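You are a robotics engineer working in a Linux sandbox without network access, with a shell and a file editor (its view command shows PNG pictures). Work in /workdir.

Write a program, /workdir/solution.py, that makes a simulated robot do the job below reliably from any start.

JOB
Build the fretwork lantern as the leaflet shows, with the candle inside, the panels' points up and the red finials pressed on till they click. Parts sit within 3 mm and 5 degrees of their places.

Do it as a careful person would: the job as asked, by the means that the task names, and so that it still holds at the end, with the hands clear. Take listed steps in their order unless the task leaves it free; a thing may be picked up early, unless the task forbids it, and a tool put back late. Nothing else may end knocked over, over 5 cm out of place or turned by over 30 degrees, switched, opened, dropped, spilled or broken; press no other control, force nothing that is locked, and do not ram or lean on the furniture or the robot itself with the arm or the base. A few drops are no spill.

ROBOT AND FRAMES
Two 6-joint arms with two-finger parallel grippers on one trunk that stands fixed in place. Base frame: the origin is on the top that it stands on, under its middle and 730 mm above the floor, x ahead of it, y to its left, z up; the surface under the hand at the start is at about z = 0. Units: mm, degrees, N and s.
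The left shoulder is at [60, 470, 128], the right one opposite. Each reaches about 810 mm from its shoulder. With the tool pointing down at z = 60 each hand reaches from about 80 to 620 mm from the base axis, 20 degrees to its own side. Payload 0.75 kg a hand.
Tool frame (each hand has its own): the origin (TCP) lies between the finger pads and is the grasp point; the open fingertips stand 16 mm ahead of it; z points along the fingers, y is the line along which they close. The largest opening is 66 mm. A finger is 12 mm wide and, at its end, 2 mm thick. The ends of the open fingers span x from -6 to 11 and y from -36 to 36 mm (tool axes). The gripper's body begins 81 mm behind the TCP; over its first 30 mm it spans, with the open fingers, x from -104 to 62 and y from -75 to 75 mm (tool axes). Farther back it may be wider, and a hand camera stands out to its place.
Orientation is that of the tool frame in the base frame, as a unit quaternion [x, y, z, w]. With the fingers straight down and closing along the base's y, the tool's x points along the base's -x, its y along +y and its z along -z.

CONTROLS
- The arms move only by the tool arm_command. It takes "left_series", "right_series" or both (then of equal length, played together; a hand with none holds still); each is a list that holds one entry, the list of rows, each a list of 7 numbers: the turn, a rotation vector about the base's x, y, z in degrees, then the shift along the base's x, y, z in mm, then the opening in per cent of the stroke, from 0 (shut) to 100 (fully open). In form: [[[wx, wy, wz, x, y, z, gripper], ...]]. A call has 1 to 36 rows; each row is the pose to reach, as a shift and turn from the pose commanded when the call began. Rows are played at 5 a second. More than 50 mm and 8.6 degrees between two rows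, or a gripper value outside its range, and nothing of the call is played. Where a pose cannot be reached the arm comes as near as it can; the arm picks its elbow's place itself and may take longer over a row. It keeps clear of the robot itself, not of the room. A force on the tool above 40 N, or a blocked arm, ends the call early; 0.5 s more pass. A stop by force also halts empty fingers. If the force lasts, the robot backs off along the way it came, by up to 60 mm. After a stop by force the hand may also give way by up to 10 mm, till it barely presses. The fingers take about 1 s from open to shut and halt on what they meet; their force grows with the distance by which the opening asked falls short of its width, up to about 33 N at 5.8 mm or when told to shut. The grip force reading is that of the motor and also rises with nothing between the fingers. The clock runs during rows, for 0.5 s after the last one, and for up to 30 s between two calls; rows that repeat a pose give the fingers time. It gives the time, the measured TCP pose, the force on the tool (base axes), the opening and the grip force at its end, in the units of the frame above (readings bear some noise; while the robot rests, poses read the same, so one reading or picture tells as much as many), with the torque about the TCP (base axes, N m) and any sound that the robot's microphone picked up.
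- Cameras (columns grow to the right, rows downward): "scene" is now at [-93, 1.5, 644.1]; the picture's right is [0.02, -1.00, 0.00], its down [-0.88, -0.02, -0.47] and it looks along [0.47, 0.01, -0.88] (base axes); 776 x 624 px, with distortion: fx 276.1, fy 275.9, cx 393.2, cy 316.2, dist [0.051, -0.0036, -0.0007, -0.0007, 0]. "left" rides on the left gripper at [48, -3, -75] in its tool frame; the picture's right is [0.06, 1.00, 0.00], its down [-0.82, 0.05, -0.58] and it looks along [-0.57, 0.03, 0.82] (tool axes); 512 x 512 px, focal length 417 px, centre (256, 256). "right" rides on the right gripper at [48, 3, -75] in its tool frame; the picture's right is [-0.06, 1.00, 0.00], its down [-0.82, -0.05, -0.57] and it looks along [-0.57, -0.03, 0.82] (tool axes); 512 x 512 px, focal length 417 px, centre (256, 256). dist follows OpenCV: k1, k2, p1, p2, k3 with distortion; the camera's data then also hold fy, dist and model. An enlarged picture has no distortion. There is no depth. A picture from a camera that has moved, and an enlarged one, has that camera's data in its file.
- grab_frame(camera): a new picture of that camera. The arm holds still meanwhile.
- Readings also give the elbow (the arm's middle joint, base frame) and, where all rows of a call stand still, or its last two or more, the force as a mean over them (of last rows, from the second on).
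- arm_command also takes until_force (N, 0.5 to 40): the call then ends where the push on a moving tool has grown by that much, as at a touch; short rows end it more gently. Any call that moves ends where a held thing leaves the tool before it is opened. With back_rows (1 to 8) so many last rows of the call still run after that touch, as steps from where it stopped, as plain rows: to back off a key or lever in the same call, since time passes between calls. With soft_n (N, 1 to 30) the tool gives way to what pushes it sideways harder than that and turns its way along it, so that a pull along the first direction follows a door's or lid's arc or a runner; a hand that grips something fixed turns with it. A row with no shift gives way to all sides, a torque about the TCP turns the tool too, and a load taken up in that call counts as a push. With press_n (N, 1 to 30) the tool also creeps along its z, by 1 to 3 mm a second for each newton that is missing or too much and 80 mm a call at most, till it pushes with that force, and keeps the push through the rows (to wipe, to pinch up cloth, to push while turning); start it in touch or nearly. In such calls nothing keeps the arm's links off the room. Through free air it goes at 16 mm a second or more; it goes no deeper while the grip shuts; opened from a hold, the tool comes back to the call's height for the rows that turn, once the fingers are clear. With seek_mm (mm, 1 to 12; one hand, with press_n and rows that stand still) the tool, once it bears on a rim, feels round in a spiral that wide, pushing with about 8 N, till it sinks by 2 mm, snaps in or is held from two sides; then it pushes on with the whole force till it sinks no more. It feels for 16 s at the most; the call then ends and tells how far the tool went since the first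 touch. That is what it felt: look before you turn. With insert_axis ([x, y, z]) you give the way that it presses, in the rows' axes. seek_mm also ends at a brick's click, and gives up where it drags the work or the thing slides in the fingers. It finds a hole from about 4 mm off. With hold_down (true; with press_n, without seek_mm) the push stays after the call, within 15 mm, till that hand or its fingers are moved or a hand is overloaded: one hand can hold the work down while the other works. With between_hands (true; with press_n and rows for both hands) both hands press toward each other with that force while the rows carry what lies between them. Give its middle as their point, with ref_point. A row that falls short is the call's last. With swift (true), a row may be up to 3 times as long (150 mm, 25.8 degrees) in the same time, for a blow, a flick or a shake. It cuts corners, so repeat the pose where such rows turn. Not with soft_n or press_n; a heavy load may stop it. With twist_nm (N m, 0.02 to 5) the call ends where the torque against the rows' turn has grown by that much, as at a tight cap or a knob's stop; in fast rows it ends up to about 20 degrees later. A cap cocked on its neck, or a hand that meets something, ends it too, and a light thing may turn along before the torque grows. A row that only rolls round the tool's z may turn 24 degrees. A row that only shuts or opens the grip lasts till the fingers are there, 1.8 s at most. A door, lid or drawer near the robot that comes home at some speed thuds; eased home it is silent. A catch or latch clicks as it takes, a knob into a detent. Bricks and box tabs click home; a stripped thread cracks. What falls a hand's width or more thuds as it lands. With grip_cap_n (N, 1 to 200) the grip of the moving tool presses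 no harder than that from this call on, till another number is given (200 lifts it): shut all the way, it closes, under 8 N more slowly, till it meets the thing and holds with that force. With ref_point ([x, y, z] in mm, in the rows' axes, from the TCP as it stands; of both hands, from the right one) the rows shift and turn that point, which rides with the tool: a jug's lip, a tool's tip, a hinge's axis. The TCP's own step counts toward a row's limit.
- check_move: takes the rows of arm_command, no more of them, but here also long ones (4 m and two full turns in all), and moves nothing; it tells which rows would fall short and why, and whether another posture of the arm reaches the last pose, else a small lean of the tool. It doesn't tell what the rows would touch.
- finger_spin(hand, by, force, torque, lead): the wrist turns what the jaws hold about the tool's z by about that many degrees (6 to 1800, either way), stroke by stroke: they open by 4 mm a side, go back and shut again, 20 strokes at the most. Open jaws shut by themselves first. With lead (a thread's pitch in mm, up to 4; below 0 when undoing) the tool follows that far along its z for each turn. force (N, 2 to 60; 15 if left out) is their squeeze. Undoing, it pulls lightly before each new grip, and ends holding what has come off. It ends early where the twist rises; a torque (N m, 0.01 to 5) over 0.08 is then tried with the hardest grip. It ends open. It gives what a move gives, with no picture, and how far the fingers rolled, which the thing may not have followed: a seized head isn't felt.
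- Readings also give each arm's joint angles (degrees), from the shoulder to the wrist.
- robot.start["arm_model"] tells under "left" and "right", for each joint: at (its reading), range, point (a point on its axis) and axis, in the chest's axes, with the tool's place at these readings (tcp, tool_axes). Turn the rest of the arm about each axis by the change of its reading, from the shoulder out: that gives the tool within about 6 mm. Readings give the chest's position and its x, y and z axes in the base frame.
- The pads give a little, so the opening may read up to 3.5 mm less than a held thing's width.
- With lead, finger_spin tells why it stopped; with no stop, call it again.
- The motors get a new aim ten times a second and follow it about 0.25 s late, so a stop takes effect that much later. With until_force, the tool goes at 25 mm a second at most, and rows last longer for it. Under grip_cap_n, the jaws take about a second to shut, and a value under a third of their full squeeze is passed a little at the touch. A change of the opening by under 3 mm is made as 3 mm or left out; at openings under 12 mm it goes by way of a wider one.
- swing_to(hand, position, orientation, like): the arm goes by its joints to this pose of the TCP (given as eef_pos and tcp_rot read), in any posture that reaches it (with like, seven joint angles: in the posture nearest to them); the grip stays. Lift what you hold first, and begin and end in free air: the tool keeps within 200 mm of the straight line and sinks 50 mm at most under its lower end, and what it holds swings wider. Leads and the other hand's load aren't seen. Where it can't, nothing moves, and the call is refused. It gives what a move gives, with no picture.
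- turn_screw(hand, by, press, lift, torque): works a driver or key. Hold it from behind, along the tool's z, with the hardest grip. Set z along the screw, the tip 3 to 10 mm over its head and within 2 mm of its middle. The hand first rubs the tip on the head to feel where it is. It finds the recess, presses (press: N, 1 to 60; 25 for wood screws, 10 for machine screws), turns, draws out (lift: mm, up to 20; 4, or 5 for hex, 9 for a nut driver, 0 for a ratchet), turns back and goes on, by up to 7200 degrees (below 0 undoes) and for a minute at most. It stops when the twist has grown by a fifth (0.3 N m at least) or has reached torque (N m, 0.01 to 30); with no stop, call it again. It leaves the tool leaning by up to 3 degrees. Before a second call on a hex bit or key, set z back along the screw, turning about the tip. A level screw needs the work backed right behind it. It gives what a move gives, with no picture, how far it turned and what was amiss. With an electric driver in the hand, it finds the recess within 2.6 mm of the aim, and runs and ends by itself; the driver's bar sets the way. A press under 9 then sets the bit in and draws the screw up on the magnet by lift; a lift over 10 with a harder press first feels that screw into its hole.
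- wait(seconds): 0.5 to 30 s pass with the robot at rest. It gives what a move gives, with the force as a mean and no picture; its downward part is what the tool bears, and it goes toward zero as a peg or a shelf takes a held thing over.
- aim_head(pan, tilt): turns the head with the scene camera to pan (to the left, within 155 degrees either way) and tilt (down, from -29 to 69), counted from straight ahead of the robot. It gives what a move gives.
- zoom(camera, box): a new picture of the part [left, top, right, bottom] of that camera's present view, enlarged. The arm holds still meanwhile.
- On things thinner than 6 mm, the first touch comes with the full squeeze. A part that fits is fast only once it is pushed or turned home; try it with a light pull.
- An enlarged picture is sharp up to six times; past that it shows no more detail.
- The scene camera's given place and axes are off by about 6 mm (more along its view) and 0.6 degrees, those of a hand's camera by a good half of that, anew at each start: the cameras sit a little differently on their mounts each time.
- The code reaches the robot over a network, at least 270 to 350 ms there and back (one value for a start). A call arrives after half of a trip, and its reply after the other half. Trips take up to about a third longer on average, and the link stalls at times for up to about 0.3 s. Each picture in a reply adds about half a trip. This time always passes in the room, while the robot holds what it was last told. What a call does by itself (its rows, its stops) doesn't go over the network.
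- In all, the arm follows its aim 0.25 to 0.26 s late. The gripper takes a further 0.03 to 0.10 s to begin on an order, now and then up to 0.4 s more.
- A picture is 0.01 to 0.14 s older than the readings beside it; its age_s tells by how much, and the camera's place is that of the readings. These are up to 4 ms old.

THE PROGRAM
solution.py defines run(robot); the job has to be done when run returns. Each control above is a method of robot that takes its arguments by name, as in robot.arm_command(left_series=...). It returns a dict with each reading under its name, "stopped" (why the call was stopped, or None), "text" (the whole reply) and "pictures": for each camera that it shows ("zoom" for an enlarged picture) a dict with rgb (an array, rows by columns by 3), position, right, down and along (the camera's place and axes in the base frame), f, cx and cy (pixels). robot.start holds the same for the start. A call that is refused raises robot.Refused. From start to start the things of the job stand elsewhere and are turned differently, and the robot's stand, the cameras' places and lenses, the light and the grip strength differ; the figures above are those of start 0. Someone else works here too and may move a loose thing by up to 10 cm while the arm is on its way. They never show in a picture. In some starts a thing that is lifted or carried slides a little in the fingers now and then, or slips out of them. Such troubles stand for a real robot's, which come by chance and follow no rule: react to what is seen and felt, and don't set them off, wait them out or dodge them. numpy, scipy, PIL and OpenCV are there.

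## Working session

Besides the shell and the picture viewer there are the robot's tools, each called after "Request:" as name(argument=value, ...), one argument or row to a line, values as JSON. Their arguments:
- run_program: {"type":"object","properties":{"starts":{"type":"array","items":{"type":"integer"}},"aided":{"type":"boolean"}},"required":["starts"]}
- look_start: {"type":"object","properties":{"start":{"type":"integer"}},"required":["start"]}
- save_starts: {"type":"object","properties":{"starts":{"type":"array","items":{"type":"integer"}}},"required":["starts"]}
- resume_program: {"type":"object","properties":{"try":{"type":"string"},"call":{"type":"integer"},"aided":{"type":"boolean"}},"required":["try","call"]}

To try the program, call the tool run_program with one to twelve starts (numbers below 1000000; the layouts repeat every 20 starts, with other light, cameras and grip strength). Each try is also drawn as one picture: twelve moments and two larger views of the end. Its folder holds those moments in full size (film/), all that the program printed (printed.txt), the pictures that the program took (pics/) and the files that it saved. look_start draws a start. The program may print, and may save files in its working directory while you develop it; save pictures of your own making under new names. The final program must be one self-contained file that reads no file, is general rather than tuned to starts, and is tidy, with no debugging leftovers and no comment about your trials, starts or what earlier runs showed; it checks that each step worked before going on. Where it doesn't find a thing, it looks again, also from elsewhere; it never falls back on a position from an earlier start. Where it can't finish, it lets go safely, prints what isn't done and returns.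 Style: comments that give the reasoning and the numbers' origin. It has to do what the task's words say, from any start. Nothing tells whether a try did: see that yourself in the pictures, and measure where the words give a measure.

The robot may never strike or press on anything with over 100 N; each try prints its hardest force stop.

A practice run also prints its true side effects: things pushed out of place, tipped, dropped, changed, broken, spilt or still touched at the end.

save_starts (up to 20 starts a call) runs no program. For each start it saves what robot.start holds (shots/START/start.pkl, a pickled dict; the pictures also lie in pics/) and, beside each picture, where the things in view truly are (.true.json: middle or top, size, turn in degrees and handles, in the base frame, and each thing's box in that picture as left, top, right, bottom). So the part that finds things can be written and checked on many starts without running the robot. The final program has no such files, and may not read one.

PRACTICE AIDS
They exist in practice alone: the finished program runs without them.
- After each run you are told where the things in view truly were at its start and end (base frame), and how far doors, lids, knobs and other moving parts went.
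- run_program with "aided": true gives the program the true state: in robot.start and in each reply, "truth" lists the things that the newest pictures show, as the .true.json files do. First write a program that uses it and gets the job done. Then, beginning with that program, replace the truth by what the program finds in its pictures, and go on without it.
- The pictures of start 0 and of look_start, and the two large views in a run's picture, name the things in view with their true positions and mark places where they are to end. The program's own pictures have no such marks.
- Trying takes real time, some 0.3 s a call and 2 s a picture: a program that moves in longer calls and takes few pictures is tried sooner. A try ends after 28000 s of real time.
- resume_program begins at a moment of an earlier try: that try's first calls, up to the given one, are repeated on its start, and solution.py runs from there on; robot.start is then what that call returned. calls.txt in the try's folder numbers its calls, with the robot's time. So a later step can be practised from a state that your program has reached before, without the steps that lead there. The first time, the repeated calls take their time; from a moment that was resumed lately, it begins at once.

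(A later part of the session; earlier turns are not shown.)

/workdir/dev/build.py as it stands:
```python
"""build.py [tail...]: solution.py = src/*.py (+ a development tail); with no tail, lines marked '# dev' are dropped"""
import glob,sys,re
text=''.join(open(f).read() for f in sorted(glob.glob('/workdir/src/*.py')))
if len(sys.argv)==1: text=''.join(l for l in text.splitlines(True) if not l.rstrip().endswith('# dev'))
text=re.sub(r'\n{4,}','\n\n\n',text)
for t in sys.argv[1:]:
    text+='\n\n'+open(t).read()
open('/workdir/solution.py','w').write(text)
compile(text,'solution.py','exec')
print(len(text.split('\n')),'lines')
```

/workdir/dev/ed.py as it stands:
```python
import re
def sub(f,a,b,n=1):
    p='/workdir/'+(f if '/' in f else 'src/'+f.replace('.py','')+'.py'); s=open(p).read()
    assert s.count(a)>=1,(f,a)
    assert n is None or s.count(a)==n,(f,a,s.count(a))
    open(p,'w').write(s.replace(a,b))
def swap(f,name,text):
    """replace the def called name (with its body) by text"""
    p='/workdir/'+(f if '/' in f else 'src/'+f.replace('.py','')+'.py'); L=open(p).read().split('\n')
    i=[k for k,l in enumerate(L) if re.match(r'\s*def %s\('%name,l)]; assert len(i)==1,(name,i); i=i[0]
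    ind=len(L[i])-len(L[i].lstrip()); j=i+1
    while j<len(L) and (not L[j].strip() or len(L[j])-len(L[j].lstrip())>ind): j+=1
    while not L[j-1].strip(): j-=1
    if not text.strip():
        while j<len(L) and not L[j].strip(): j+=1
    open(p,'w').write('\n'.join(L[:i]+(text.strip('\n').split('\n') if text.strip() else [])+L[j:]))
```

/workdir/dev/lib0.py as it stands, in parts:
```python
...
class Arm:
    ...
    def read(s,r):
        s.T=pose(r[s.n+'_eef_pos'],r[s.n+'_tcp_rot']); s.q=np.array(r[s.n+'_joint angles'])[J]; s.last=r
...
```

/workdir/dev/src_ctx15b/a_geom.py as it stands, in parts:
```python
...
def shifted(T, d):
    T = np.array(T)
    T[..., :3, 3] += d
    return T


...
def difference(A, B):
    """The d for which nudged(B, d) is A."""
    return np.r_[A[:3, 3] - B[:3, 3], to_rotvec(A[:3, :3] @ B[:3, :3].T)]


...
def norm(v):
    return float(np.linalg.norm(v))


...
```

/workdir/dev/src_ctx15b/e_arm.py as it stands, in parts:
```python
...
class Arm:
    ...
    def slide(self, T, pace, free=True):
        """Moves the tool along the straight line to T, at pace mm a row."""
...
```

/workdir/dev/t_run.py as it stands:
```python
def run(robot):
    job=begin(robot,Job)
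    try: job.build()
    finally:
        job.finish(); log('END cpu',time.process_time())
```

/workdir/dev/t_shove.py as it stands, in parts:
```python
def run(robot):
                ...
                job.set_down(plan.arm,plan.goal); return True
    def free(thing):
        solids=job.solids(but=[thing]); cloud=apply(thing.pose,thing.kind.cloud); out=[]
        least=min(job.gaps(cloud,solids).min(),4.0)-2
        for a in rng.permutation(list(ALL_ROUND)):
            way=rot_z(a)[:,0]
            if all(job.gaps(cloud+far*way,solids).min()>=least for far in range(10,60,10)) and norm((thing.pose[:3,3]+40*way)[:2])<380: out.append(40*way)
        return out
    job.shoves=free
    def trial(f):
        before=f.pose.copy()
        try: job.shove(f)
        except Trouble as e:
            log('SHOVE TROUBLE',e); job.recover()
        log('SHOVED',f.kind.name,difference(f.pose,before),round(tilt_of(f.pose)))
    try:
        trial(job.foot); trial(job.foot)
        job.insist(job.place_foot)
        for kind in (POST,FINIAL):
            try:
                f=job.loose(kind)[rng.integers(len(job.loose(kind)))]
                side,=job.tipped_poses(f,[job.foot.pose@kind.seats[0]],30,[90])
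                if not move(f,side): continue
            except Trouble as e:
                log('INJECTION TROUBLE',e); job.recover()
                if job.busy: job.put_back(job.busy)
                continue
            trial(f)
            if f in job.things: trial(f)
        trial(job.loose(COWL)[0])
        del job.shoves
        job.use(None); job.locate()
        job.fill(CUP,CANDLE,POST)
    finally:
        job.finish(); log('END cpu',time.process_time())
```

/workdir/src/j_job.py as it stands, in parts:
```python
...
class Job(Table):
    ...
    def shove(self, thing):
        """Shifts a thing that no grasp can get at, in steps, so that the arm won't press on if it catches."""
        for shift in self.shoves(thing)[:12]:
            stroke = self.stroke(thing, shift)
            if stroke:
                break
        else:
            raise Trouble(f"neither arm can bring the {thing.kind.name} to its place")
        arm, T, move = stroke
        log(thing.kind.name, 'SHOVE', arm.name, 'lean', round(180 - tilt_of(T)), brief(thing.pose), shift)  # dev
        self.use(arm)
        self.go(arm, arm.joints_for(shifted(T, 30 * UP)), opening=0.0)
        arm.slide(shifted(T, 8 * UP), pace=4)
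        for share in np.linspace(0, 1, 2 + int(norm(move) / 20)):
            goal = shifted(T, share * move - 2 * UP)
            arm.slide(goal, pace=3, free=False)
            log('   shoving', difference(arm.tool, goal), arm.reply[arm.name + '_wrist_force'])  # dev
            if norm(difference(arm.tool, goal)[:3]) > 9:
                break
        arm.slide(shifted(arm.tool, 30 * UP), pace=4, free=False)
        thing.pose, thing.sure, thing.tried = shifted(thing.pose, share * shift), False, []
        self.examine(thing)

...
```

Request:
run_program(
  starts=[3015,3017,3004],
)

```text
start 3015: the program crashed; ended at 402 s after 135 calls; force stops 0; side effects: none; picture: runs/066_start3015/film.png
truly, at the start (base frame, mm): lantern foot middle [58.0, 261.0, 11.0], turned 128.0 degrees; grooved post middle [173.0, 336.0, 75.0], turned 0.0 degrees; fretwork panel middle [303.0, 322.0, 56.0], turned 0.0 degrees; grooved post middle [173.0, 282.0, 75.0], turned 90.0 degrees; fretwork panel middle [303.0, 268.0, 56.0], turned 0.0 degrees; grooved post middle [173.0, 228.0, 75.0], turned -90.0 degrees; fretwork panel middle [303.0, 218.0, 56.0], turned 0.0 degrees; grooved post middle [173.0, 174.0, 75.0], turned 0.0 degrees; fretwork panel middle [303.0, 168.0, 56.0], turned 0.0 degrees; brass candle cup middle [267.0, -46.0, 7.0], turned -83.0 degrees; votive candle middle [199.0, -188.0, 20.0], turned -133.0 degrees; lantern roof middle [343.0, -154.0, 17.0], turned -91.0 degrees; brass cowl middle [195.0, -318.0, 20.0], turned 153.0 degrees; wooden finial middle [254.0, 89.0, 12.0], turned 61.0 degrees; wooden finial middle [-69.0, -99.0, 12.0], turned 172.0 degrees; wooden finial middle [140.0, -104.0, 12.0], turned 70.0 degrees
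truly, at the end (base frame, mm): lantern foot middle [261.0, 59.0, 11.0], turned -10.0 degrees; grooved post middle [173.0, 336.0, 75.0], turned 0.0 degrees; fretwork panel middle [303.0, 322.0, 56.0], turned 0.0 degrees; grooved post middle [173.0, 282.0, 75.0], turned 90.0 degrees; fretwork panel middle [303.0, 268.0, 56.0], turned 0.0 degrees; grooved post middle [173.0, 228.0, 75.0], turned -90.0 degrees; fretwork panel middle [303.0, 218.0, 56.0], turned 0.0 degrees; grooved post middle [173.0, 174.0, 75.0], turned 0.0 degrees; fretwork panel middle [303.0, 168.0, 56.0], turned 0.0 degrees; brass candle cup middle [267.0, -46.0, 7.0], turned -83.0 degrees; votive candle middle [199.0, -188.0, 20.0], turned -133.0 degrees; lantern roof middle [343.0, -154.0, 17.0], turned -91.0 degrees; brass cowl middle [195.0, -318.0, 20.0], turned 153.0 degrees; wooden finial middle [430.0, 339.0, 12.0], turned 119.0 degrees; wooden finial middle [-69.0, -99.0, 12.0], turned 172.0 degrees; wooden finial middle [140.0, -104.0, 12.0], turned 70.0 degrees
Not yet built in: cup (1), candle (1), post (4), panel (4), roof (1), finial (4), cowl (1)
Traceback (most recent call last):
  File "solution.py", line 2695, in run
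    job.insist(job.place_foot)
    ~~~~~~~~~~^^^^^^^^^^^^^^^^
  File "solution.py", line 2524, in insist
    checkpoint(self, step.__name__ + str(len(self.built())))  # dev
    ~~~~~~~~~~^^^^^^^^^^^^^^^^^^^^^^^^^^^^^^^^^^^^^^^^^^^^^^
  File "solution.py", line 2624, in checkpoint
    with open('cp_%s.pkl'%name,'wb') as f: Pk(f).dump((ROBOT[0].n,job))
                                           ~~~~~~~~~~^^^^^^^^^^^^^^^^^^
AttributeError: Can't get local object 'run.<locals>.free'

start 3017: the program crashed; ended at 412 s after 161 calls; force stops 0; side effects: none; picture: runs/066_start3017/film.png
truly, at the start (base frame, mm): lantern foot middle [228.0, 48.0, 11.0], turned -88.0 degrees; grooved post middle [173.0, 336.0, 75.0], turned 0.0 degrees; fretwork panel middle [303.0, 322.0, 56.0], turned 0.0 degrees; grooved post middle [173.0, 282.0, 75.0], turned 90.0 degrees; fretwork panel middle [303.0, 268.0, 56.0], turned 0.0 degrees; grooved post middle [173.0, 228.0, 75.0], turned -90.0 degrees; fretwork panel middle [303.0, 218.0, 56.0], turned 0.0 degrees; grooved post middle [173.0, 174.0, 75.0], turned 0.0 degrees; fretwork panel middle [303.0, 168.0, 56.0], turned 0.0 degrees; brass candle cup middle [376.0, 14.0, 7.0], turned 176.0 degrees; votive candle middle [377.0, 99.0, 20.0], turned -10.0 degrees; lantern roof middle [345.0, -183.0, 17.0], turned -84.0 degrees; brass cowl middle [305.0, -318.0, 20.0], turned -30.0 degrees; wooden finial middle [-29.0, -212.0, 12.0], turned -125.0 degrees; wooden finial middle [100.0, -144.0, 12.0], turned 0.0 degrees; wooden finial middle [112.0, 4.0, 12.0], turned -107.0 degrees
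truly, at the end (base frame, mm): lantern foot middle [254.0, 49.0, 11.0], turned -111.0 degrees; grooved post middle [173.0, 336.0, 75.0], turned 0.0 degrees; fretwork panel middle [303.0, 322.0, 56.0], turned 0.0 degrees; grooved post middle [173.0, 282.0, 75.0], turned 90.0 degrees; fretwork panel middle [303.0, 268.0, 56.0], turned 0.0 degrees; grooved post middle [173.0, 228.0, 75.0], turned -90.0 degrees; fretwork panel middle [303.0, 218.0, 56.0], turned 0.0 degrees; grooved post middle [173.0, 174.0, 75.0], turned 0.0 degrees; fretwork panel middle [303.0, 168.0, 56.0], turned 0.0 degrees; brass candle cup middle [376.0, 14.0, 7.0], turned 176.0 degrees; votive candle middle [377.0, 99.0, 20.0], turned -10.0 degrees; lantern roof middle [345.0, -183.0, 17.0], turned -84.0 degrees; brass cowl middle [305.0, -318.0, 20.0], turned -30.0 degrees; wooden finial middle [-29.0, -212.0, 12.0], turned -125.0 degrees; wooden finial middle [100.0, -144.0, 12.0], turned 0.0 degrees; wooden finial middle [203.0, -99.0, 12.0], turned -17.0 degrees
Trouble: the right arm was stopped: stopped in row 6 (right hand): the held thing left the tool; the commanded pose is now the measured one.
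Not yet built in: cup (1), candle (1), post (4), panel (4), roof (1), finial (4), cowl (1)
Traceback (most recent call last):
  File "solution.py", line 2695, in run
    job.insist(job.place_foot)
    ~~~~~~~~~~^^^^^^^^^^^^^^^^
  File "solution.py", line 2524, in insist
    checkpoint(self, step.__name__ + str(len(self.built())))  # dev
    ~~~~~~~~~~^^^^^^^^^^^^^^^^^^^^^^^^^^^^^^^^^^^^^^^^^^^^^^
  File "solution.py", line 2624, in checkpoint
    with open('cp_%s.pkl'%name,'wb') as f: Pk(f).dump((ROBOT[0].n,job))
                                           ~~~~~~~~~~^^^^^^^^^^^^^^^^^^
AttributeError: Can't get local object 'run.<locals>.free'

start 3004: the program crashed; ended at 318 s after 126 calls; force stops 0; side effects: none; picture: runs/066_start3004/film.png
truly, at the start (base frame, mm): lantern foot middle [274.0, 1.0, 11.0], turned -96.0 degrees; grooved post middle [173.0, 336.0, 75.0], turned 0.0 degrees; fretwork panel middle [303.0, 322.0, 56.0], turned 0.0 degrees; grooved post middle [173.0, 282.0, 75.0], turned 90.0 degrees; fretwork panel middle [303.0, 268.0, 56.0], turned 0.0 degrees; grooved post middle [173.0, 228.0, 75.0], turned -90.0 degrees; fretwork panel middle [303.0, 218.0, 56.0], turned 0.0 degrees; grooved post middle [173.0, 174.0, 75.0], turned 0.0 degrees; fretwork panel middle [303.0, 168.0, 56.0], turned 0.0 degrees; brass candle cup middle [117.0, -346.0, 7.0], turned -74.0 degrees; votive candle middle [205.0, -247.0, 20.0], turned -50.0 degrees; lantern roof middle [348.0, -155.0, 17.0], turned -90.0 degrees; brass cowl middle [454.0, -298.0, 20.0], turned -39.0 degrees; wooden finial middle [153.0, -104.0, 12.0], turned -131.0 degrees; wooden finial middle [80.0, -181.0, 12.0], turned 163.0 degrees; wooden finial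 middle [104.0, -286.0, 12.0], turned 137.0 degrees
truly, at the end (base frame, mm): lantern foot middle [280.0, 41.0, 11.0], turned -110.0 degrees; grooved post middle [173.0, 336.0, 75.0], turned 0.0 degrees; fretwork panel middle [303.0, 322.0, 56.0], turned 0.0 degrees; grooved post middle [173.0, 282.0, 75.0], turned 90.0 degrees; fretwork panel middle [303.0, 268.0, 56.0], turned 0.0 degrees; grooved post middle [173.0, 228.0, 75.0], turned -90.0 degrees; fretwork panel middle [303.0, 218.0, 56.0], turned 0.0 degrees; grooved post middle [173.0, 174.0, 75.0], turned 0.0 degrees; fretwork panel middle [303.0, 168.0, 56.0], turned 0.0 degrees; brass candle cup middle [117.0, -346.0, 7.0], turned -74.0 degrees; votive candle middle [205.0, -247.0, 20.0], turned -50.0 degrees; lantern roof middle [348.0, -155.0, 17.0], turned -90.0 degrees; brass cowl middle [454.0, -298.0, 20.0], turned -39.0 degrees; wooden finial middle [153.0, -104.0, 12.0], turned -131.0 degrees; wooden finial middle [80.0, -181.0, 12.0], turned 163.0 degrees; wooden finial middle [104.0, -286.0, 12.0], turned 137.0 degrees
Not yet built in: cup (1), candle (1), post (4), panel (4), roof (1), finial (4), cowl (1)
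Traceback (most recent call last):
  File "solution.py", line 2695, in run
    job.insist(job.place_foot)
    ~~~~~~~~~~^^^^^^^^^^^^^^^^
  File "solution.py", line 2524, in insist
    checkpoint(self, step.__name__ + str(len(self.built())))  # dev
    ~~~~~~~~~~^^^^^^^^^^^^^^^^^^^^^^^^^^^^^^^^^^^^^^^^^^^^^^
  File "solution.py", line 2624, in checkpoint
    with open('cp_%s.pkl'%name,'wb') as f: Pk(f).dump((ROBOT[0].n,job))
                                           ~~~~~~~~~~^^^^^^^^^^^^^^^^^^
AttributeError: Can't get local object 'run.<locals>.free'
```

```bash
cd /workdir; for s in 3015 3017 3004; do echo == $s; grep -E "SHOVE|shoving|TROUBLE|seen|!|low way|direct|RELAY|ASIDE" runs/066_start$s/log.txt | cut -c1-200; done
```

```text
== 3015
40 82 foot SHOVE left lean 30 [56.9, 262.2, -0.0, -0.0, 0.1, 37.7] [ -0. -40.   0.]
44 117    shoving [ 0.35 -0.89  2.71 -0.34  0.36  0.03] [-0.5, 5.9, 14.8]
45 120    shoving [ 1.19 -3.42  2.71 -0.54  0.38  0.32] [-0.4, 2.3, 8.7]
46 122    shoving [ 1.45 -0.66  2.77 -0.44  0.28 -0.03] [0.9, 6.1, 13.6]
47 125    shoving [ 1.26 -1.3   3.01 -0.38  0.44  0.06] [1.2, 4.3, 12.6]
50 135    seen 1.0 [-2.21  5.69  0.31 -0.11  0.19  0.02]
50 135 SHOVED foot [ -2.19 -34.2    0.47  -0.04   0.17   0.02] 0
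50 135 foot SHOVE left lean 30 [54.7, 228.0, 0.4, -0.0, 0.2, 37.7] [ -0. -40.   0.]
53 150    shoving [ 1.03 -1.03  2.47 -0.45  0.05  0.26] [0.8, 4.6, 8.9]
54 153    shoving [ 2.72 -2.11  2.51 -0.61 -0.22  0.54] [0.7, 0.3, 3.1]
55 156    shoving [ 2.18 -2.34  2.76 -0.47 -0.15  0.1 ] [0.0, 2.9, 6.4]
56 159    shoving [ 2.14 -1.1   2.78 -0.48  0.01  0.56] [0.2, 1.9, 5.5]
59 169    seen 0.98 [-1.41  6.07 -0.24 -0.05  0.1   0.27]
59 169 SHOVED foot [ -1.38 -33.9   -0.18   0.01   0.05   0.27] 0
59 169 finial ASIDE left 4.8 lean 0 [253.5, 90.5, -0.2, 0.5, -0.1, -75.0] [430.0, 340.0, 0.0, 0.0, 0.0, -15.0]
61 179    seen 0.98 [-0.15 -0.52 -0.72  0.66  0.05  0.  ]
73 225    seen 1.0 [ 0.23 -0.16 -0.18  0.33  0.18  0.  ]
73 225 foot RELAY left 10.2 lean 38 [53.4, 194.1, 0.3, 0.0, 0.3, 38.0] [150.0, 20.0, 0.0, 0.0, 0.0, 0.0]
75 236    seen 1.0 [-0.53  0.1   0.02 -0.07 -0.07  0.01]
81 249    low way 14.0 True 4 2 4
87 270    seen 0.98 [ 2.36  0.17 -0.44 -0.12  0.08 -0.06]
87 270 foot direct left 0.6 lean 15 [150.9, 19.7, 1.3, -0.1, 0.1, -0.1] [260.0, 60.0, 0.0, -0.0, -0.0, -100.0]
90 280    seen 1.0 [ 0.56 -0.36 -0.21 -0.16  0.19  0.05]
102 308    seen 1.0 [ 0.83  0.83  0.38  0.05 -0.   -0.13]
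== 3017
56 134 foot SHOVE left lean 0 [234.9, 47.1, 0.0, 0.0, 0.0, 2.1] [ 20.   -34.64   0.  ]
59 161    shoving [ 0.05 -0.67  1.75  0.03  0.05  0.17] [-0.6, 2.0, 1.2]
60 164    shoving [-0.9  -0.7   1.62 -0.03  0.03  0.15] [-0.7, 1.4, 3.7]
61 167    shoving [-0.85 -0.41  3.1  -0.18 -0.03 -0.06] [-1.4, 2.9, 3.3]
62 170    shoving [-1.41 -0.82  3.27 -0.22 -0.05 -0.08] [-1.6, 1.2, 4.7]
65 177    seen 1.0 [-1.84  2.74 -0.06  0.01 -0.02  0.03]
65 177 SHOVED foot [ 18.15 -31.88  -0.02   0.03   0.     0.02] 0
65 177 foot SHOVE right lean 10 [253.0, 15.3, 0.0, 0.0, 0.0, 2.1] [-34.64 -20.     0.  ]
69 196    shoving [-0.39  0.42  0.86 -0.28  0.03  0.18] [-0.3, 0.2, 2.6]
70 199    shoving [ 4.68  0.31  1.02  0.03 -0.1  -0.39] [1.0, 1.0, 1.8]
71 202    shoving [ 4.9  -0.66  0.98  0.18 -0.19 -0.56] [0.3, -1.6, 0.1]
72 206    shoving [ 3.78 -1.28  1.21 -0.24 -0.04 -0.47] [-0.6, -2.0, -0.3]
75 213    seen 1.0 [ 2.37 -1.14  0.18 -0.07  0.16 -2.69]
75 213 SHOVED foot [-32.26 -21.12   0.14  -0.07   0.13  -2.7 ] 0
75 213 foot direct right 0.0 lean 0 [220.8, -5.9, 0.2, -0.2, 0.1, -90.6] [260.0, 50.0, 0.0, -0.0, -0.0, -110.0]
77 221    seen 1.0 [-0.32  0.85 -0.05 -0.17 -0.18  0.04]
85 238    ! arm_command stopped in row 6 (right hand): the held thing left the tool; the commanded pose is now the measured one ['stopped in row 6 (right hand): the held thing left the tool; the comma
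85 238 TROUBLE the right arm was stopped: stopped in row 6 (right hand): the held thing left the tool; the commanded pose is now the measured one
100 265    seen 1.0 [-0.01 -0.61  0.11  0.06  0.1  -0.04]
100 265 foot direct left 0.0 lean 0 [221.0, -6.2, 0.2, -0.1, 0.0, -91.0] [260.0, 50.0, 0.0, -0.0, -0.0, -110.0]
103 280    seen 1.0 [ 0.15  0.65 -0.12  0.   -0.16  0.09]
117 307    seen 1.0 [ 1.41 -0.75 -0.12  0.16 -0.09 -0.23]
136 358 finial ASIDE right 6.4 lean 20 [118.9, 3.2, -0.3, 0.1, -0.2, -15.0] [210.0, -100.0, 0.0, 0.0, 0.0, 75.0]
138 371    seen 1.0 [ 0.09  0.6  -1.53  0.14  0.03  0.  ]
151 398    seen 1.0 [-0.79 -0.55 -2.77  0.17  0.22  0.  ]
== 3004
53 124 foot SHOVE left lean 0 [272.7, -0.6, -0.0, 0.0, 0.0, -5.8] [20.   34.64  0.  ]
56 151    shoving [ 1.04 -1.51  1.5  -0.17 -0.09  0.08] [-0.3, -0.4, 4.4]
57 154    shoving [-4.9  -5.74  1.67 -0.63  0.1  -0.32] [-1.7, -0.7, 1.2]
58 157    shoving [-5.63 -7.    1.93 -0.74  0.13 -0.8 ] [0.1, -0.9, 5.8]
61 165    seen 0.22 [-6.94  8.33 -0.65 -0.64 -0.25  0.12]
61 165 SHOVED foot [ 3.91  8.71  0.   -0.   -0.25  0.17] 0
61 165 foot SHOVE right lean 0 [276.6, 8.1, -0.0, 0.1, -0.2, -5.6] [-38.64 -10.35   0.  ]
65 183    shoving [-1.14  0.63  1.34 -0.02  0.01  0.14] [-0.8, -0.7, 7.6]
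66 186    shoving [ 6.93 -1.    1.86  0.33 -0.45 -0.41] [2.3, 2.4, 3.0]
67 189    shoving [ 8.88 -1.22  1.99  0.57 -0.63 -0.97] [2.4, 0.4, 4.5]
70 197    seen 0.97 [14.79  3.54  0.02 -0.06  0.43 -0.1 ]
70 197 SHOVED foot [-10.86  -3.14  -0.2   -0.07   0.25  89.88] 0
70 197 finial ASIDE right 6.2 lean 20 [136.3, 0.0, -0.3, 0.1, -0.8, -15.0] [230.0, -120.0, 0.0, 0.0, 0.0, 60.0]
72 208    seen 1.0 [ 0.31  0.54 -1.07  0.04 -0.04  0.  ]
81 224    low way 24.0 True 4 3 3
87 238    seen 1.0 [ 0.37 -0.16 -1.71  0.09  0.03 -0.  ]
87 238 foot direct right 0.0 lean 0 [265.8, 5.0, -0.2, -0.1, 0.1, -95.7] [280.0, 40.0, 0.0, -0.0, -0.0, -110.0]
89 244    seen 1.0 [-0.16 -0.45  0.18 -0.13 -0.1   0.12]
100 264    seen 1.0 [ 0.23 -0.41  0.56 -0.18  0.09  0.01]
```

```bash
cd /workdir; cat > /tmp/e2.py <<'E'
exec(open('/workdir/dev/ed.py').read())
sub('j_job',"2 + int(norm(move) / 20)","2 + int(norm(move) / 15)")
sub('j_job',"            if norm(difference(arm.tool, goal)[:3]) > 9:\n                break\n        arm.slide(shifted(arm.tool, 30","            if norm(difference(arm.tool, goal)[:3]) > 15:       # friction alone keeps the hand up to 10 mm behind\n                break\n        arm.slide(shifted(arm.tool, 30")
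sub('dev/t_shove.py',"    job.shoves=free\n","    own=Job.shoves; Job.shoves=lambda s,t: free(t)\n")
sub('dev/t_shove.py',"        del job.shoves\n","        Job.shoves=own\n")
sub('dev/t_shove.py',"trial(job.foot); trial(job.foot)","trial(job.foot)")
E
python3 /tmp/e2.py; python3 dev/build.py dev/common.py dev/t_shove.py
```

```text
2713 lines
```

Request:
run_program(
  starts=[3017,3004,3008],
)

```text
start 3017: the program ran to its end; ended at 960 s after 419 calls; force stops 0; side effects: none; picture: runs/067_start3017/film.png
truly, at the start (base frame, mm): lantern foot middle [228.0, 48.0, 11.0], turned -88.0 degrees; grooved post middle [173.0, 336.0, 75.0], turned 0.0 degrees; fretwork panel middle [303.0, 322.0, 56.0], turned 0.0 degrees; grooved post middle [173.0, 282.0, 75.0], turned 90.0 degrees; fretwork panel middle [303.0, 268.0, 56.0], turned 0.0 degrees; grooved post middle [173.0, 228.0, 75.0], turned -90.0 degrees; fretwork panel middle [303.0, 218.0, 56.0], turned 0.0 degrees; grooved post middle [173.0, 174.0, 75.0], turned 0.0 degrees; fretwork panel middle [303.0, 168.0, 56.0], turned 0.0 degrees; brass candle cup middle [376.0, 14.0, 7.0], turned 176.0 degrees; votive candle middle [377.0, 99.0, 20.0], turned -10.0 degrees; lantern roof middle [345.0, -183.0, 17.0], turned -84.0 degrees; brass cowl middle [305.0, -318.0, 20.0], turned -30.0 degrees; wooden finial middle [-29.0, -212.0, 12.0], turned -125.0 degrees; wooden finial middle [100.0, -144.0, 12.0], turned 0.0 degrees; wooden finial middle [112.0, 4.0, 12.0], turned -107.0 degrees
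truly, at the end (base frame, mm): lantern foot middle [254.0, 49.0, 11.0], turned -110.0 degrees; grooved post middle [313.0, 75.0, 77.0], turned -21.0 degrees; fretwork panel middle [303.0, 322.0, 56.0], turned 0.0 degrees; grooved post middle [227.0, 108.0, 77.0], turned 70.0 degrees; fretwork panel middle [303.0, 268.0, 56.0], turned 0.0 degrees; grooved post middle [195.0, 22.0, 77.0], turned 160.0 degrees; fretwork panel middle [303.0, 218.0, 56.0], turned 0.0 degrees; grooved post middle [281.0, -11.0, 77.0], turned -111.0 degrees; fretwork panel middle [303.0, 168.0, 56.0], turned 0.0 degrees; brass candle cup middle [254.0, 48.0, 24.0], turned 173.0 degrees; votive candle middle [255.0, 47.0, 40.0], turned 14.0 degrees; lantern roof middle [345.0, -183.0, 17.0], turned -84.0 degrees; brass cowl middle [305.0, -318.0, 20.0], turned -30.0 degrees; wooden finial middle [-29.0, -212.0, 12.0], turned -125.0 degrees; wooden finial middle [140.0, -265.0, 11.0], turned 146.0 degrees; wooden finial middle [112.0, 4.0, 12.0], turned -107.0 degrees
Not yet built in: panel (4), roof (1), finial (4), cowl (1)

start 3004: the program ran to its end; ended at 767 s after 371 calls; force stops 0; side effects: none; picture: runs/067_start3004/film.png
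truly, at the start (base frame, mm): lantern foot middle [274.0, 1.0, 11.0], turned -96.0 degrees; grooved post middle [173.0, 336.0, 75.0], turned 0.0 degrees; fretwork panel middle [303.0, 322.0, 56.0], turned 0.0 degrees; grooved post middle [173.0, 282.0, 75.0], turned 90.0 degrees; fretwork panel middle [303.0, 268.0, 56.0], turned 0.0 degrees; grooved post middle [173.0, 228.0, 75.0], turned -90.0 degrees; fretwork panel middle [303.0, 218.0, 56.0], turned 0.0 degrees; grooved post middle [173.0, 174.0, 75.0], turned 0.0 degrees; fretwork panel middle [303.0, 168.0, 56.0], turned 0.0 degrees; brass candle cup middle [117.0, -346.0, 7.0], turned -74.0 degrees; votive candle middle [205.0, -247.0, 20.0], turned -50.0 degrees; lantern roof middle [348.0, -155.0, 17.0], turned -90.0 degrees; brass cowl middle [454.0, -298.0, 20.0], turned -39.0 degrees; wooden finial middle [153.0, -104.0, 12.0], turned -131.0 degrees; wooden finial middle [80.0, -181.0, 12.0], turned 163.0 degrees; wooden finial middle [104.0, -286.0, 12.0], turned 137.0 degrees
truly, at the end (base frame, mm): lantern foot middle [280.0, 45.0, 11.0], turned -109.0 degrees; grooved post middle [338.0, 74.0, 77.0], turned -19.0 degrees; fretwork panel middle [303.0, 322.0, 56.0], turned 0.0 degrees; grooved post middle [221.0, 16.0, 77.0], turned 161.0 degrees; fretwork panel middle [303.0, 268.0, 56.0], turned 0.0 degrees; grooved post middle [308.0, -13.0, 77.0], turned -109.0 degrees; fretwork panel middle [303.0, 218.0, 56.0], turned 0.0 degrees; grooved post middle [251.0, 103.0, 77.0], turned 71.0 degrees; fretwork panel middle [303.0, 168.0, 56.0], turned 0.0 degrees; brass candle cup middle [280.0, 45.0, 24.0], turned -153.0 degrees; votive candle middle [280.0, 46.0, 40.0], turned -55.0 degrees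; lantern roof middle [348.0, -155.0, 17.0], turned -90.0 degrees; brass cowl middle [454.0, -298.0, 20.0], turned -39.0 degrees; wooden finial middle [153.0, -104.0, 12.0], turned -131.0 degrees; wooden finial middle [80.0, -181.0, 12.0], turned 163.0 degrees; wooden finial middle [104.0, -286.0, 12.0], turned 137.0 degrees
Not yet built in: panel (4), roof (1), finial (4), cowl (1)

start 3008: the program ran to its end; ended at 847 s after 374 calls; force stops 0; side effects: none; picture: runs/067_start3008/film.png
truly, at the start (base frame, mm): lantern foot middle [345.0, 14.0, 11.0], turned 114.0 degrees; grooved post middle [273.0, 336.0, 75.0], turned 0.0 degrees; fretwork panel middle [403.0, 322.0, 56.0], turned 0.0 degrees; grooved post middle [273.0, 282.0, 75.0], turned 90.0 degrees; fretwork panel middle [403.0, 268.0, 56.0], turned 0.0 degrees; grooved post middle [273.0, 228.0, 75.0], turned -90.0 degrees; fretwork panel middle [403.0, 218.0, 56.0], turned 0.0 degrees; grooved post middle [273.0, 174.0, 75.0], turned 0.0 degrees; fretwork panel middle [403.0, 168.0, 56.0], turned 0.0 degrees; brass candle cup middle [71.0, -155.0, 7.0], turned 108.0 degrees; votive candle middle [243.0, -334.0, 20.0], turned 145.0 degrees; lantern roof middle [394.0, -205.0, 14.0], turned -97.0 degrees; brass cowl middle [530.0, -343.0, 20.0], turned 41.0 degrees; wooden finial middle [77.0, 145.0, 12.0], turned -52.0 degrees; wooden finial middle [157.0, -76.0, 12.0], turned 97.0 degrees; wooden finial middle [263.0, -252.0, 12.0], turned 37.0 degrees
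truly, at the end (base frame, mm): lantern foot middle [268.0, 37.0, 11.0], turned 159.0 degrees; grooved post middle [209.0, 10.0, 77.0], turned 159.0 degrees; fretwork panel middle [403.0, 322.0, 56.0], turned 0.0 degrees; grooved post middle [241.0, 96.0, 77.0], turned 69.0 degrees; fretwork panel middle [403.0, 268.0, 56.0], turned 0.0 degrees; grooved post middle [295.0, -22.0, 77.0], turned -110.0 degrees; fretwork panel middle [403.0, 218.0, 56.0], turned 0.0 degrees; grooved post middle [327.0, 64.0, 77.0], turned -20.0 degrees; fretwork panel middle [403.0, 168.0, 56.0], turned 0.0 degrees; brass candle cup middle [268.0, 38.0, 24.0], turned 88.0 degrees; votive candle middle [269.0, 38.0, 40.0], turned -175.0 degrees; lantern roof middle [394.0, -205.0, 14.0], turned -97.0 degrees; brass cowl middle [530.0, -343.0, 20.0], turned 41.0 degrees; wooden finial middle [186.0, -215.0, 11.0], turned 135.0 degrees; wooden finial middle [157.0, -76.0, 12.0], turned 97.0 degrees; wooden finial middle [263.0, -252.0, 12.0], turned 37.0 degrees
Not yet built in: panel (4), roof (1), finial (4), cowl (1)
```

```bash
cd /workdir; for s in 3017 3004 3008; do echo == $s; grep -E "SHOVE|shoving|TROUBLE|INJECT|refound|!|low way|direct|RELAY|ASIDE" runs/067_start$s/log.txt | cut -c1-170; done
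```

```text
== 3017
56 140 foot SHOVE left lean 0 [235.0, 47.3, 0.0, 0.0, 0.0, 2.2] [ 20.   -34.64   0.  ]
59 170    shoving [-0.69 -0.87  1.86 -0.15  0.09 -0.08] [-1.0, 2.2, 1.3]
60 172    shoving [ 0.17 -1.68  1.94 -0.47 -0.05 -0.21] [-0.6, -0.3, 3.0]
61 175    shoving [-0.65 -2.27  3.23 -0.41 -0.02 -0.02] [-1.6, 2.2, 3.4]
62 178    shoving [-0.79 -1.74  3.13 -0.67 -0.13 -0.32] [-0.4, 1.2, 4.8]
63 180    shoving [-1.52 -1.85  3.29 -0.4  -0.02 -0.11] [-0.7, 1.4, 4.3]
66 188    refound foot 233 233 233 233 0 [253.4, 14.3, -0.1, 0.1, 0.0, 2.6]
66 188 SHOVED foot [ 18.43 -32.97  -0.16   0.09   0.04   0.41] 0
66 188 foot direct right 0.0 lean 0 [253.4, 14.3, -0.1, 0.0, 0.1, -87.4] [260.0, 50.0, 0.0, -0.0, -0.0, -110.0]
95 264 INJECT post left 3.2 30 [430.0, 300.0, 9.9, 29.6, 110.4, 110.4]
109 303    refound post 141 138 156 156 2 [430.9, 298.3, 9.5, 29.4, 110.8, 110.0]
109 303 SHOVE TROUBLE neither arm can bring the post to its place
119 338 SHOVED post [0. 0. 0. 0. 0. 0.] 90
119 338 SHOVE TROUBLE neither arm can bring the post to its place
128 345 SHOVED post [0. 0. 0. 0. 0. 0.] 90
128 345 INJECT finial right 0.6 60 [190.0, -320.0, 11.0, -46.7, 80.9, 46.7]
136 369    low way 24.0 True 3 3 3
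142 386    refound finial 95 95 95 95 1 [190.0, -320.6, 8.7, -47.3, 81.9, 45.9]
142 386 finial SHOVE right lean 0 [190.0, -320.6, 8.7, -47.3, 81.9, 45.9] [-38.64  10.35   0.  ]
145 398    shoving [ 0.17 -0.4   0.15 -0.09 -0.01  0.28] [1.2, 0.1, -1.1]
146 401    shoving [ 0.37  1.08  1.91  0.37 -0.37 -0.07] [0.9, 0.0, -1.4]
147 403    shoving [ 1.69  0.35  2.1   0.38 -0.54  0.02] [0.7, -1.7, 0.7]
148 406    shoving [ 1.75  0.73  2.26  0.34 -0.37 -0.2 ] [-0.7, -0.6, 0.2]
149 409    shoving [ 0.27 -0.02  1.79  0.28 -0.12  0.06] [-0.2, -2.0, -0.2]
152 416    refound finial -60 89 87 89 1 [157.3, -299.5, 9.4, -30.6, 87.4, 29.8]
152 416 SHOVED finial [-32.77  21.11   0.75   0.08   0.24 -21.18] 91
152 416 finial SHOVE right lean 0 [157.3, -299.5, 9.4, -30.6, 87.4, 29.8] [-10.35  38.64   0.  ]
155 427    shoving [-1.28 -0.03  0.53  0.03  0.15  0.09] [0.1, -0.4, -0.9]
156 430    shoving [ 2.26  1.5   0.87  0.39 -0.28 -0.41] [2.0, 0.2, 0.3]
157 433    shoving [ 3.34  0.4   2.49  0.07 -0.38 -0.74] [1.3, -2.7, 3.7]
158 436    shoving [ 6.   -3.01  2.72  0.13 -0.41 -0.98] [3.2, -5.9, 8.5]
159 439    shoving [ 0.95 -0.59  1.98  0.13 -0.15 -0.27] [-0.6, -0.5, -0.2]
162 446    refound finial -151 89 94 98 1 [142.4, -276.0, 9.4, -44.0, 82.9, 43.4]
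162 446 SHOVED finial [-14.87  23.53  -0.05   0.36  -0.17  17.46] 91
162 446 SHOVE TROUBLE neither arm can bring the cowl to its place
172 457 SHOVED cowl [0. 0. 0. 0. 0. 0.] 0
179 457 cup direct left 0.0 lean 0 [383.8, 14.4, -0.1, -0.4, 0.4, -60.0] [259.5, 49.6, 18.7, -0.0, 0.0, -65.2]
187 484    low way 24.0 True 3 3 4
211 524 candle direct left 0.0 lean 0 [383.9, 98.9, -0.3, 0.1, -0.1, -90.0] [260.0, 48.9, 20.2, 0.0, 0.0, -65.2]
233 563 post direct left 0.1 lean 0 [179.6, 173.2, 20.1, -0.0, -0.2, 0.4] [287.6, -10.7, 22.0, -0.0, -0.0, -110.2]
255 610 post direct left 0.1 lean 0 [178.9, 335.3, 19.8, -0.1, -0.2, 0.2] [318.8, 76.3, 22.0, 0.0, 0.0, -20.0]
295 684 post direct left 0.0 lean 0 [179.3, 281.4, 19.8, -0.2, -0.2, 90.6] [232.8, 107.7, 22.0, 0.0, 0.0, 69.9]
336 754 post RELAY left 0.4 lean 60 [430.9, 298.3, 9.5, 29.4, 110.8, 110.0] [170.0, -200.0, 16.0, 0.0, 0.0, -30.0]
353 800 post direct right 0.8 lean 0 [172.7, -200.4, 16.4, 0.4, -0.1, -29.4] [201.3, 21.1, 22.0, 0.0, 0.0, 159.8]
== 3004
55 129 foot SHOVE left lean 0 [273.1, -0.5, -0.0, 0.0, 0.0, -5.8] [20.   34.64  0.  ]
58 158    shoving [1.03 1.49 1.44 0.06 0.02 0.25] [-1.5, 2.3, 0.3]
59 160    shoving [-3.82 -2.97  1.72 -0.39  0.23 -0.25] [-1.1, 2.4, 0.5]
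60 163    shoving [-6.35 -4.95  1.92 -0.56 -0.08 -0.8 ] [-0.6, -1.6, 1.7]
61 167    shoving [-7.47 -5.95  1.8  -0.65 -0.24 -1.06] [-1.2, -2.2, 3.5]
62 170    shoving [-8.7  -7.41  1.8  -0.66 -0.05 -1.1 ] [-2.6, -2.5, 3.1]
65 177    refound foot 249 249 249 249 0 [284.2, 22.9, 0.1, -0.1, -0.3, 85.4]
65 177 SHOVED foot [11.15 23.41  0.13 -0.17 -0.3  91.29] 0
65 177 finial ASIDE right 6.2 lean 20 [136.6, 0.2, -0.3, 0.0, -0.7, -15.0] [230.0, -140.0, 0.0, 0.0, 0.0, 60.0]
74 203    low way 24.0 True 4 3 3
80 217 foot direct right 0.0 lean 0 [284.2, 22.9, 0.1, 0.3, -0.1, -94.6] [280.0, 40.0, 0.0, -0.0, -0.0, -110.0]
112 287 INJECT post left 3.2 30 [390.0, 280.0, 9.9, -87.8, 23.5, -23.5]
126 326    refound post 192 192 207 207 4 [389.5, 279.7, 10.8, -87.9, 23.7, -23.4]
126 326 SHOVE TROUBLE neither arm can bring the post to its place
136 359 SHOVED post [0. 0. 0. 0. 0. 0.] 90
136 359 SHOVE TROUBLE neither arm can bring the post to its place
145 366 SHOVED post [0. 0. 0. 0. 0. 0.] 90
145 366 INJECT finial right 2.9 30 [330.0, -280.0, 11.0, 90.7, -52.4, 90.7]
152 384    low way 24.0 True 3 3 5
159 403 SHOVE TROUBLE neither arm can bring the finial to its place
169 415 SHOVED finial [0. 0. 0. 0. 0. 0.] 90
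169 415 SHOVE TROUBLE neither arm can bring the finial to its place
178 422 SHOVED finial [0. 0. 0. 0. 0. 0.] 90
178 422 SHOVE TROUBLE neither arm can bring the cowl to its place
187 429 SHOVED cowl [0. 0. 0. 0. 0. 0.] 0
194 429 cup direct right 3.1 lean 30 [113.8, -346.4, -0.2, 0.6, -0.2, 60.0] [279.3, 39.3, 18.7, -0.0, 0.0, -19.9]
215 475 candle direct right 0.0 lean 0 [203.1, -247.9, -0.1, -0.1, -0.2, 60.0] [280.3, 42.4, 20.2, 0.0, 0.0, 70.2]
238 519 post direct left 0.3 lean 10 [174.0, 227.6, 19.9, 0.4, 0.0, -90.4] [308.1, -16.5, 22.0, -0.0, -0.0, -109.8]
273 586 post direct left 0.1 lean 0 [174.4, 335.5, 20.0, 0.1, -0.2, -0.3] [339.1, 70.4, 22.0, 0.0, 0.0, -19.7]
312 655 post direct left 0.1 lean 0 [173.4, 173.2, 20.1, 0.2, -0.2, -0.2] [251.2, 101.5, 22.0, 0.0, 0.0, 70.7]
340 704 post direct left 2.9 lean 30 [389.5, 279.7, 10.8, -87.9, 23.7, -23.4] [220.5, 15.1, 22.0, 0.0, 0.0, 160.7]
== 3008
55 140 foot SHOVE left lean 0 [347.8, 15.3, -0.1, -0.0, -0.0, 24.6] [-34.64 -20.     0.  ]
58 170    shoving [-0.76 -0.96  1.51 -0.03  0.05 -0.24] [0.7, 0.2, 5.2]
59 173    shoving [10.48  5.39  1.82  0.04 -0.58  0.85] [2.2, -0.3, 5.2]
60 176    shoving [ 3.65  1.78  1.67 -0.09 -0.31  0.41] [-0.1, 0.1, 4.8]
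61 179    shoving [ 5.41  2.64  1.85  0.   -0.37  0.55] [0.9, 1.0, 5.8]
62 182    shoving [10.4   3.98  2.87 -0.2  -0.36  0.84] [1.0, 0.9, 7.6]
65 190    refound foot -319 192 233 202 0 [330.3, 3.2, 0.1, -0.0, -0.0, 24.1]
65 190 SHOVED foot [-17.53 -12.09   0.15  -0.01  -0.01  -0.5 ] 0
65 190 foot direct right 0.0 lean 0 [330.3, 3.2, 0.1, 0.0, -0.0, -155.9] [270.0, 40.0, 0.0, -0.0, -0.0, -110.0]
101 285 INJECT post right 1.2 60 [190.0, -240.0, 9.9, -90.7, -52.4, -90.7]
103 301 INJECTION TROUBLE the post isn't where it was
113 320 INJECT finial right 1.8 60 [190.0, -240.0, 11.0, -46.7, 80.9, 46.7]
123 374    low way 24.0 True 4 3 4
130 394    refound finial 98 99 98 99 1 [188.6, -241.5, 9.4, -47.8, 82.0, 46.2]
130 394 finial SHOVE right lean 0 [188.6, -241.5, 9.4, -47.8, 82.0, 46.2] [-34.64 -20.     0.  ]
133 406    shoving [-0.03 -0.01 -0.43 -0.04  0.01  0.07] [-0.5, 0.7, 1.1]
134 408    shoving [ 1.98 -0.41 -1.51 -0.03  0.09 -0.15] [0.7, 0.5, -0.1]
135 411    shoving [ 1.66 -1.11 -1.29 -0.09  0.12 -0.11] [1.8, 0.4, -0.7]
136 414    shoving [ 1.04 -1.38 -1.09 -0.16  0.16  0.04] [-0.5, 1.4, -1.4]
137 416    shoving [ 2.21 -1.25 -0.87 -0.06  0.1   0.01] [1.2, 1.6, 0.1]
140 423    refound finial -202 134 136 134 1 [154.2, -243.2, 9.9, -31.0, 86.9, 30.5]
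140 423 SHOVED finial [-34.45  -1.68   0.58   0.66  -0.19 -20.99] 91
140 423 finial SHOVE right lean 10 [154.2, -243.2, 9.9, -31.0, 86.9, 30.5] [34.64 20.    0.  ]
143 434    shoving [ 0.46  0.27  0.1   0.03 -0.12 -0.03] [-1.0, 0.1, -1.3]
144 437    shoving [-2.15 -1.53  0.53 -0.32  0.05  0.  ] [-1.5, -1.4, 3.1]
145 440    shoving [-2.02 -1.21  3.91 -0.09  0.01 -0.04] [-2.8, -4.2, 12.8]
146 442    shoving [-0.78  0.87 -0.01  0.05 -0.18  0.01] [-0.4, -1.2, 0.6]
147 445    shoving [-0.79 -0.73  0.05 -0.09 -0.09 -0.05] [-0.8, -0.8, 0.2]
150 452    refound finial 88 87 88 87 1 [180.1, -222.6, 9.1, -36.3, 85.9, 35.2]
150 452 SHOVED finial [25.91 20.6  -0.87 -0.41  0.28  6.38] 91
150 452 SHOVE TROUBLE neither arm can bring the cowl to its place
160 462 SHOVED cowl [0. 0. 0. 0. 0. 0.] 0
167 462 cup direct right 2.1 lean 30 [74.5, -155.5, -0.5, -0.2, -0.3, 0.0] [270.6, 39.7, 18.7, 0.0, -0.0, -20.1]
174 485    low way 24.0 True 3 3 6
189 512 candle direct right 0.0 lean 0 [248.1, -333.3, -0.2, -0.3, -0.3, 30.0] [269.9, 38.8, 20.2, 0.0, 0.0, 69.8]
210 552 post direct left 0.3 lean 10 [276.8, 230.4, 19.9, 1.5, -0.4, -89.8] [297.1, -20.2, 22.0, -0.0, -0.0, -110.2]
240 612 post direct left 0.1 lean 0 [275.5, 175.3, 20.0, 0.2, -0.6, 0.3] [328.8, 66.7, 22.0, 0.0, 0.0, -20.1]
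279 680 post direct left 0.1 lean 0 [274.6, 283.2, 19.9, -0.2, -0.5, 90.8] [243.1, 98.1, 22.0, 0.0, 0.0, 69.6]
320 750 post direct left 0.6 lean 10 [274.0, 337.1, 19.8, 0.1, -0.3, 0.5] [211.3, 11.5, 22.0, 0.0, 0.0, 159.5]
```

```bash
cd /workdir; cp -r src dev/src_ctx17a; python3 dev/build.py dev/common.py dev/t_run.py; cat dev/sum.py; df -h /workdir | tail -1
```

```text
2671 lines
"""sum.py RUN: troubles, tries and the like per start"""
import sys,glob,re
for f in sorted(glob.glob('/workdir/runs/%s_*/log.txt'%sys.argv[1]),key=lambda f:int(f.split('start')[1].split('/')[0])):
    L=open(f).read().split('\n'); out=[]; kind=None; n=0
    for l in L:
        m=re.match(r'\d+ \d+ (\w+) (direct|RELAY|ASIDE)',l)
        if m: kind=m.group(1)
        if ' try ' in l: n+=1
        if 'checkpoint install' in l: out.append('%s%d'%(kind[:2],n)); n=0
    print(f.split('/')[-2],' '.join(out),L[-2].split()[:2])
    for l in L:
        if 'TROUBLE' in l or 'Traceback' in l or 'lantern moved' in l: print('     ',re.sub(' +',' ',l)[:130])
/dev/vda        252G   41G   41G  51% /
```

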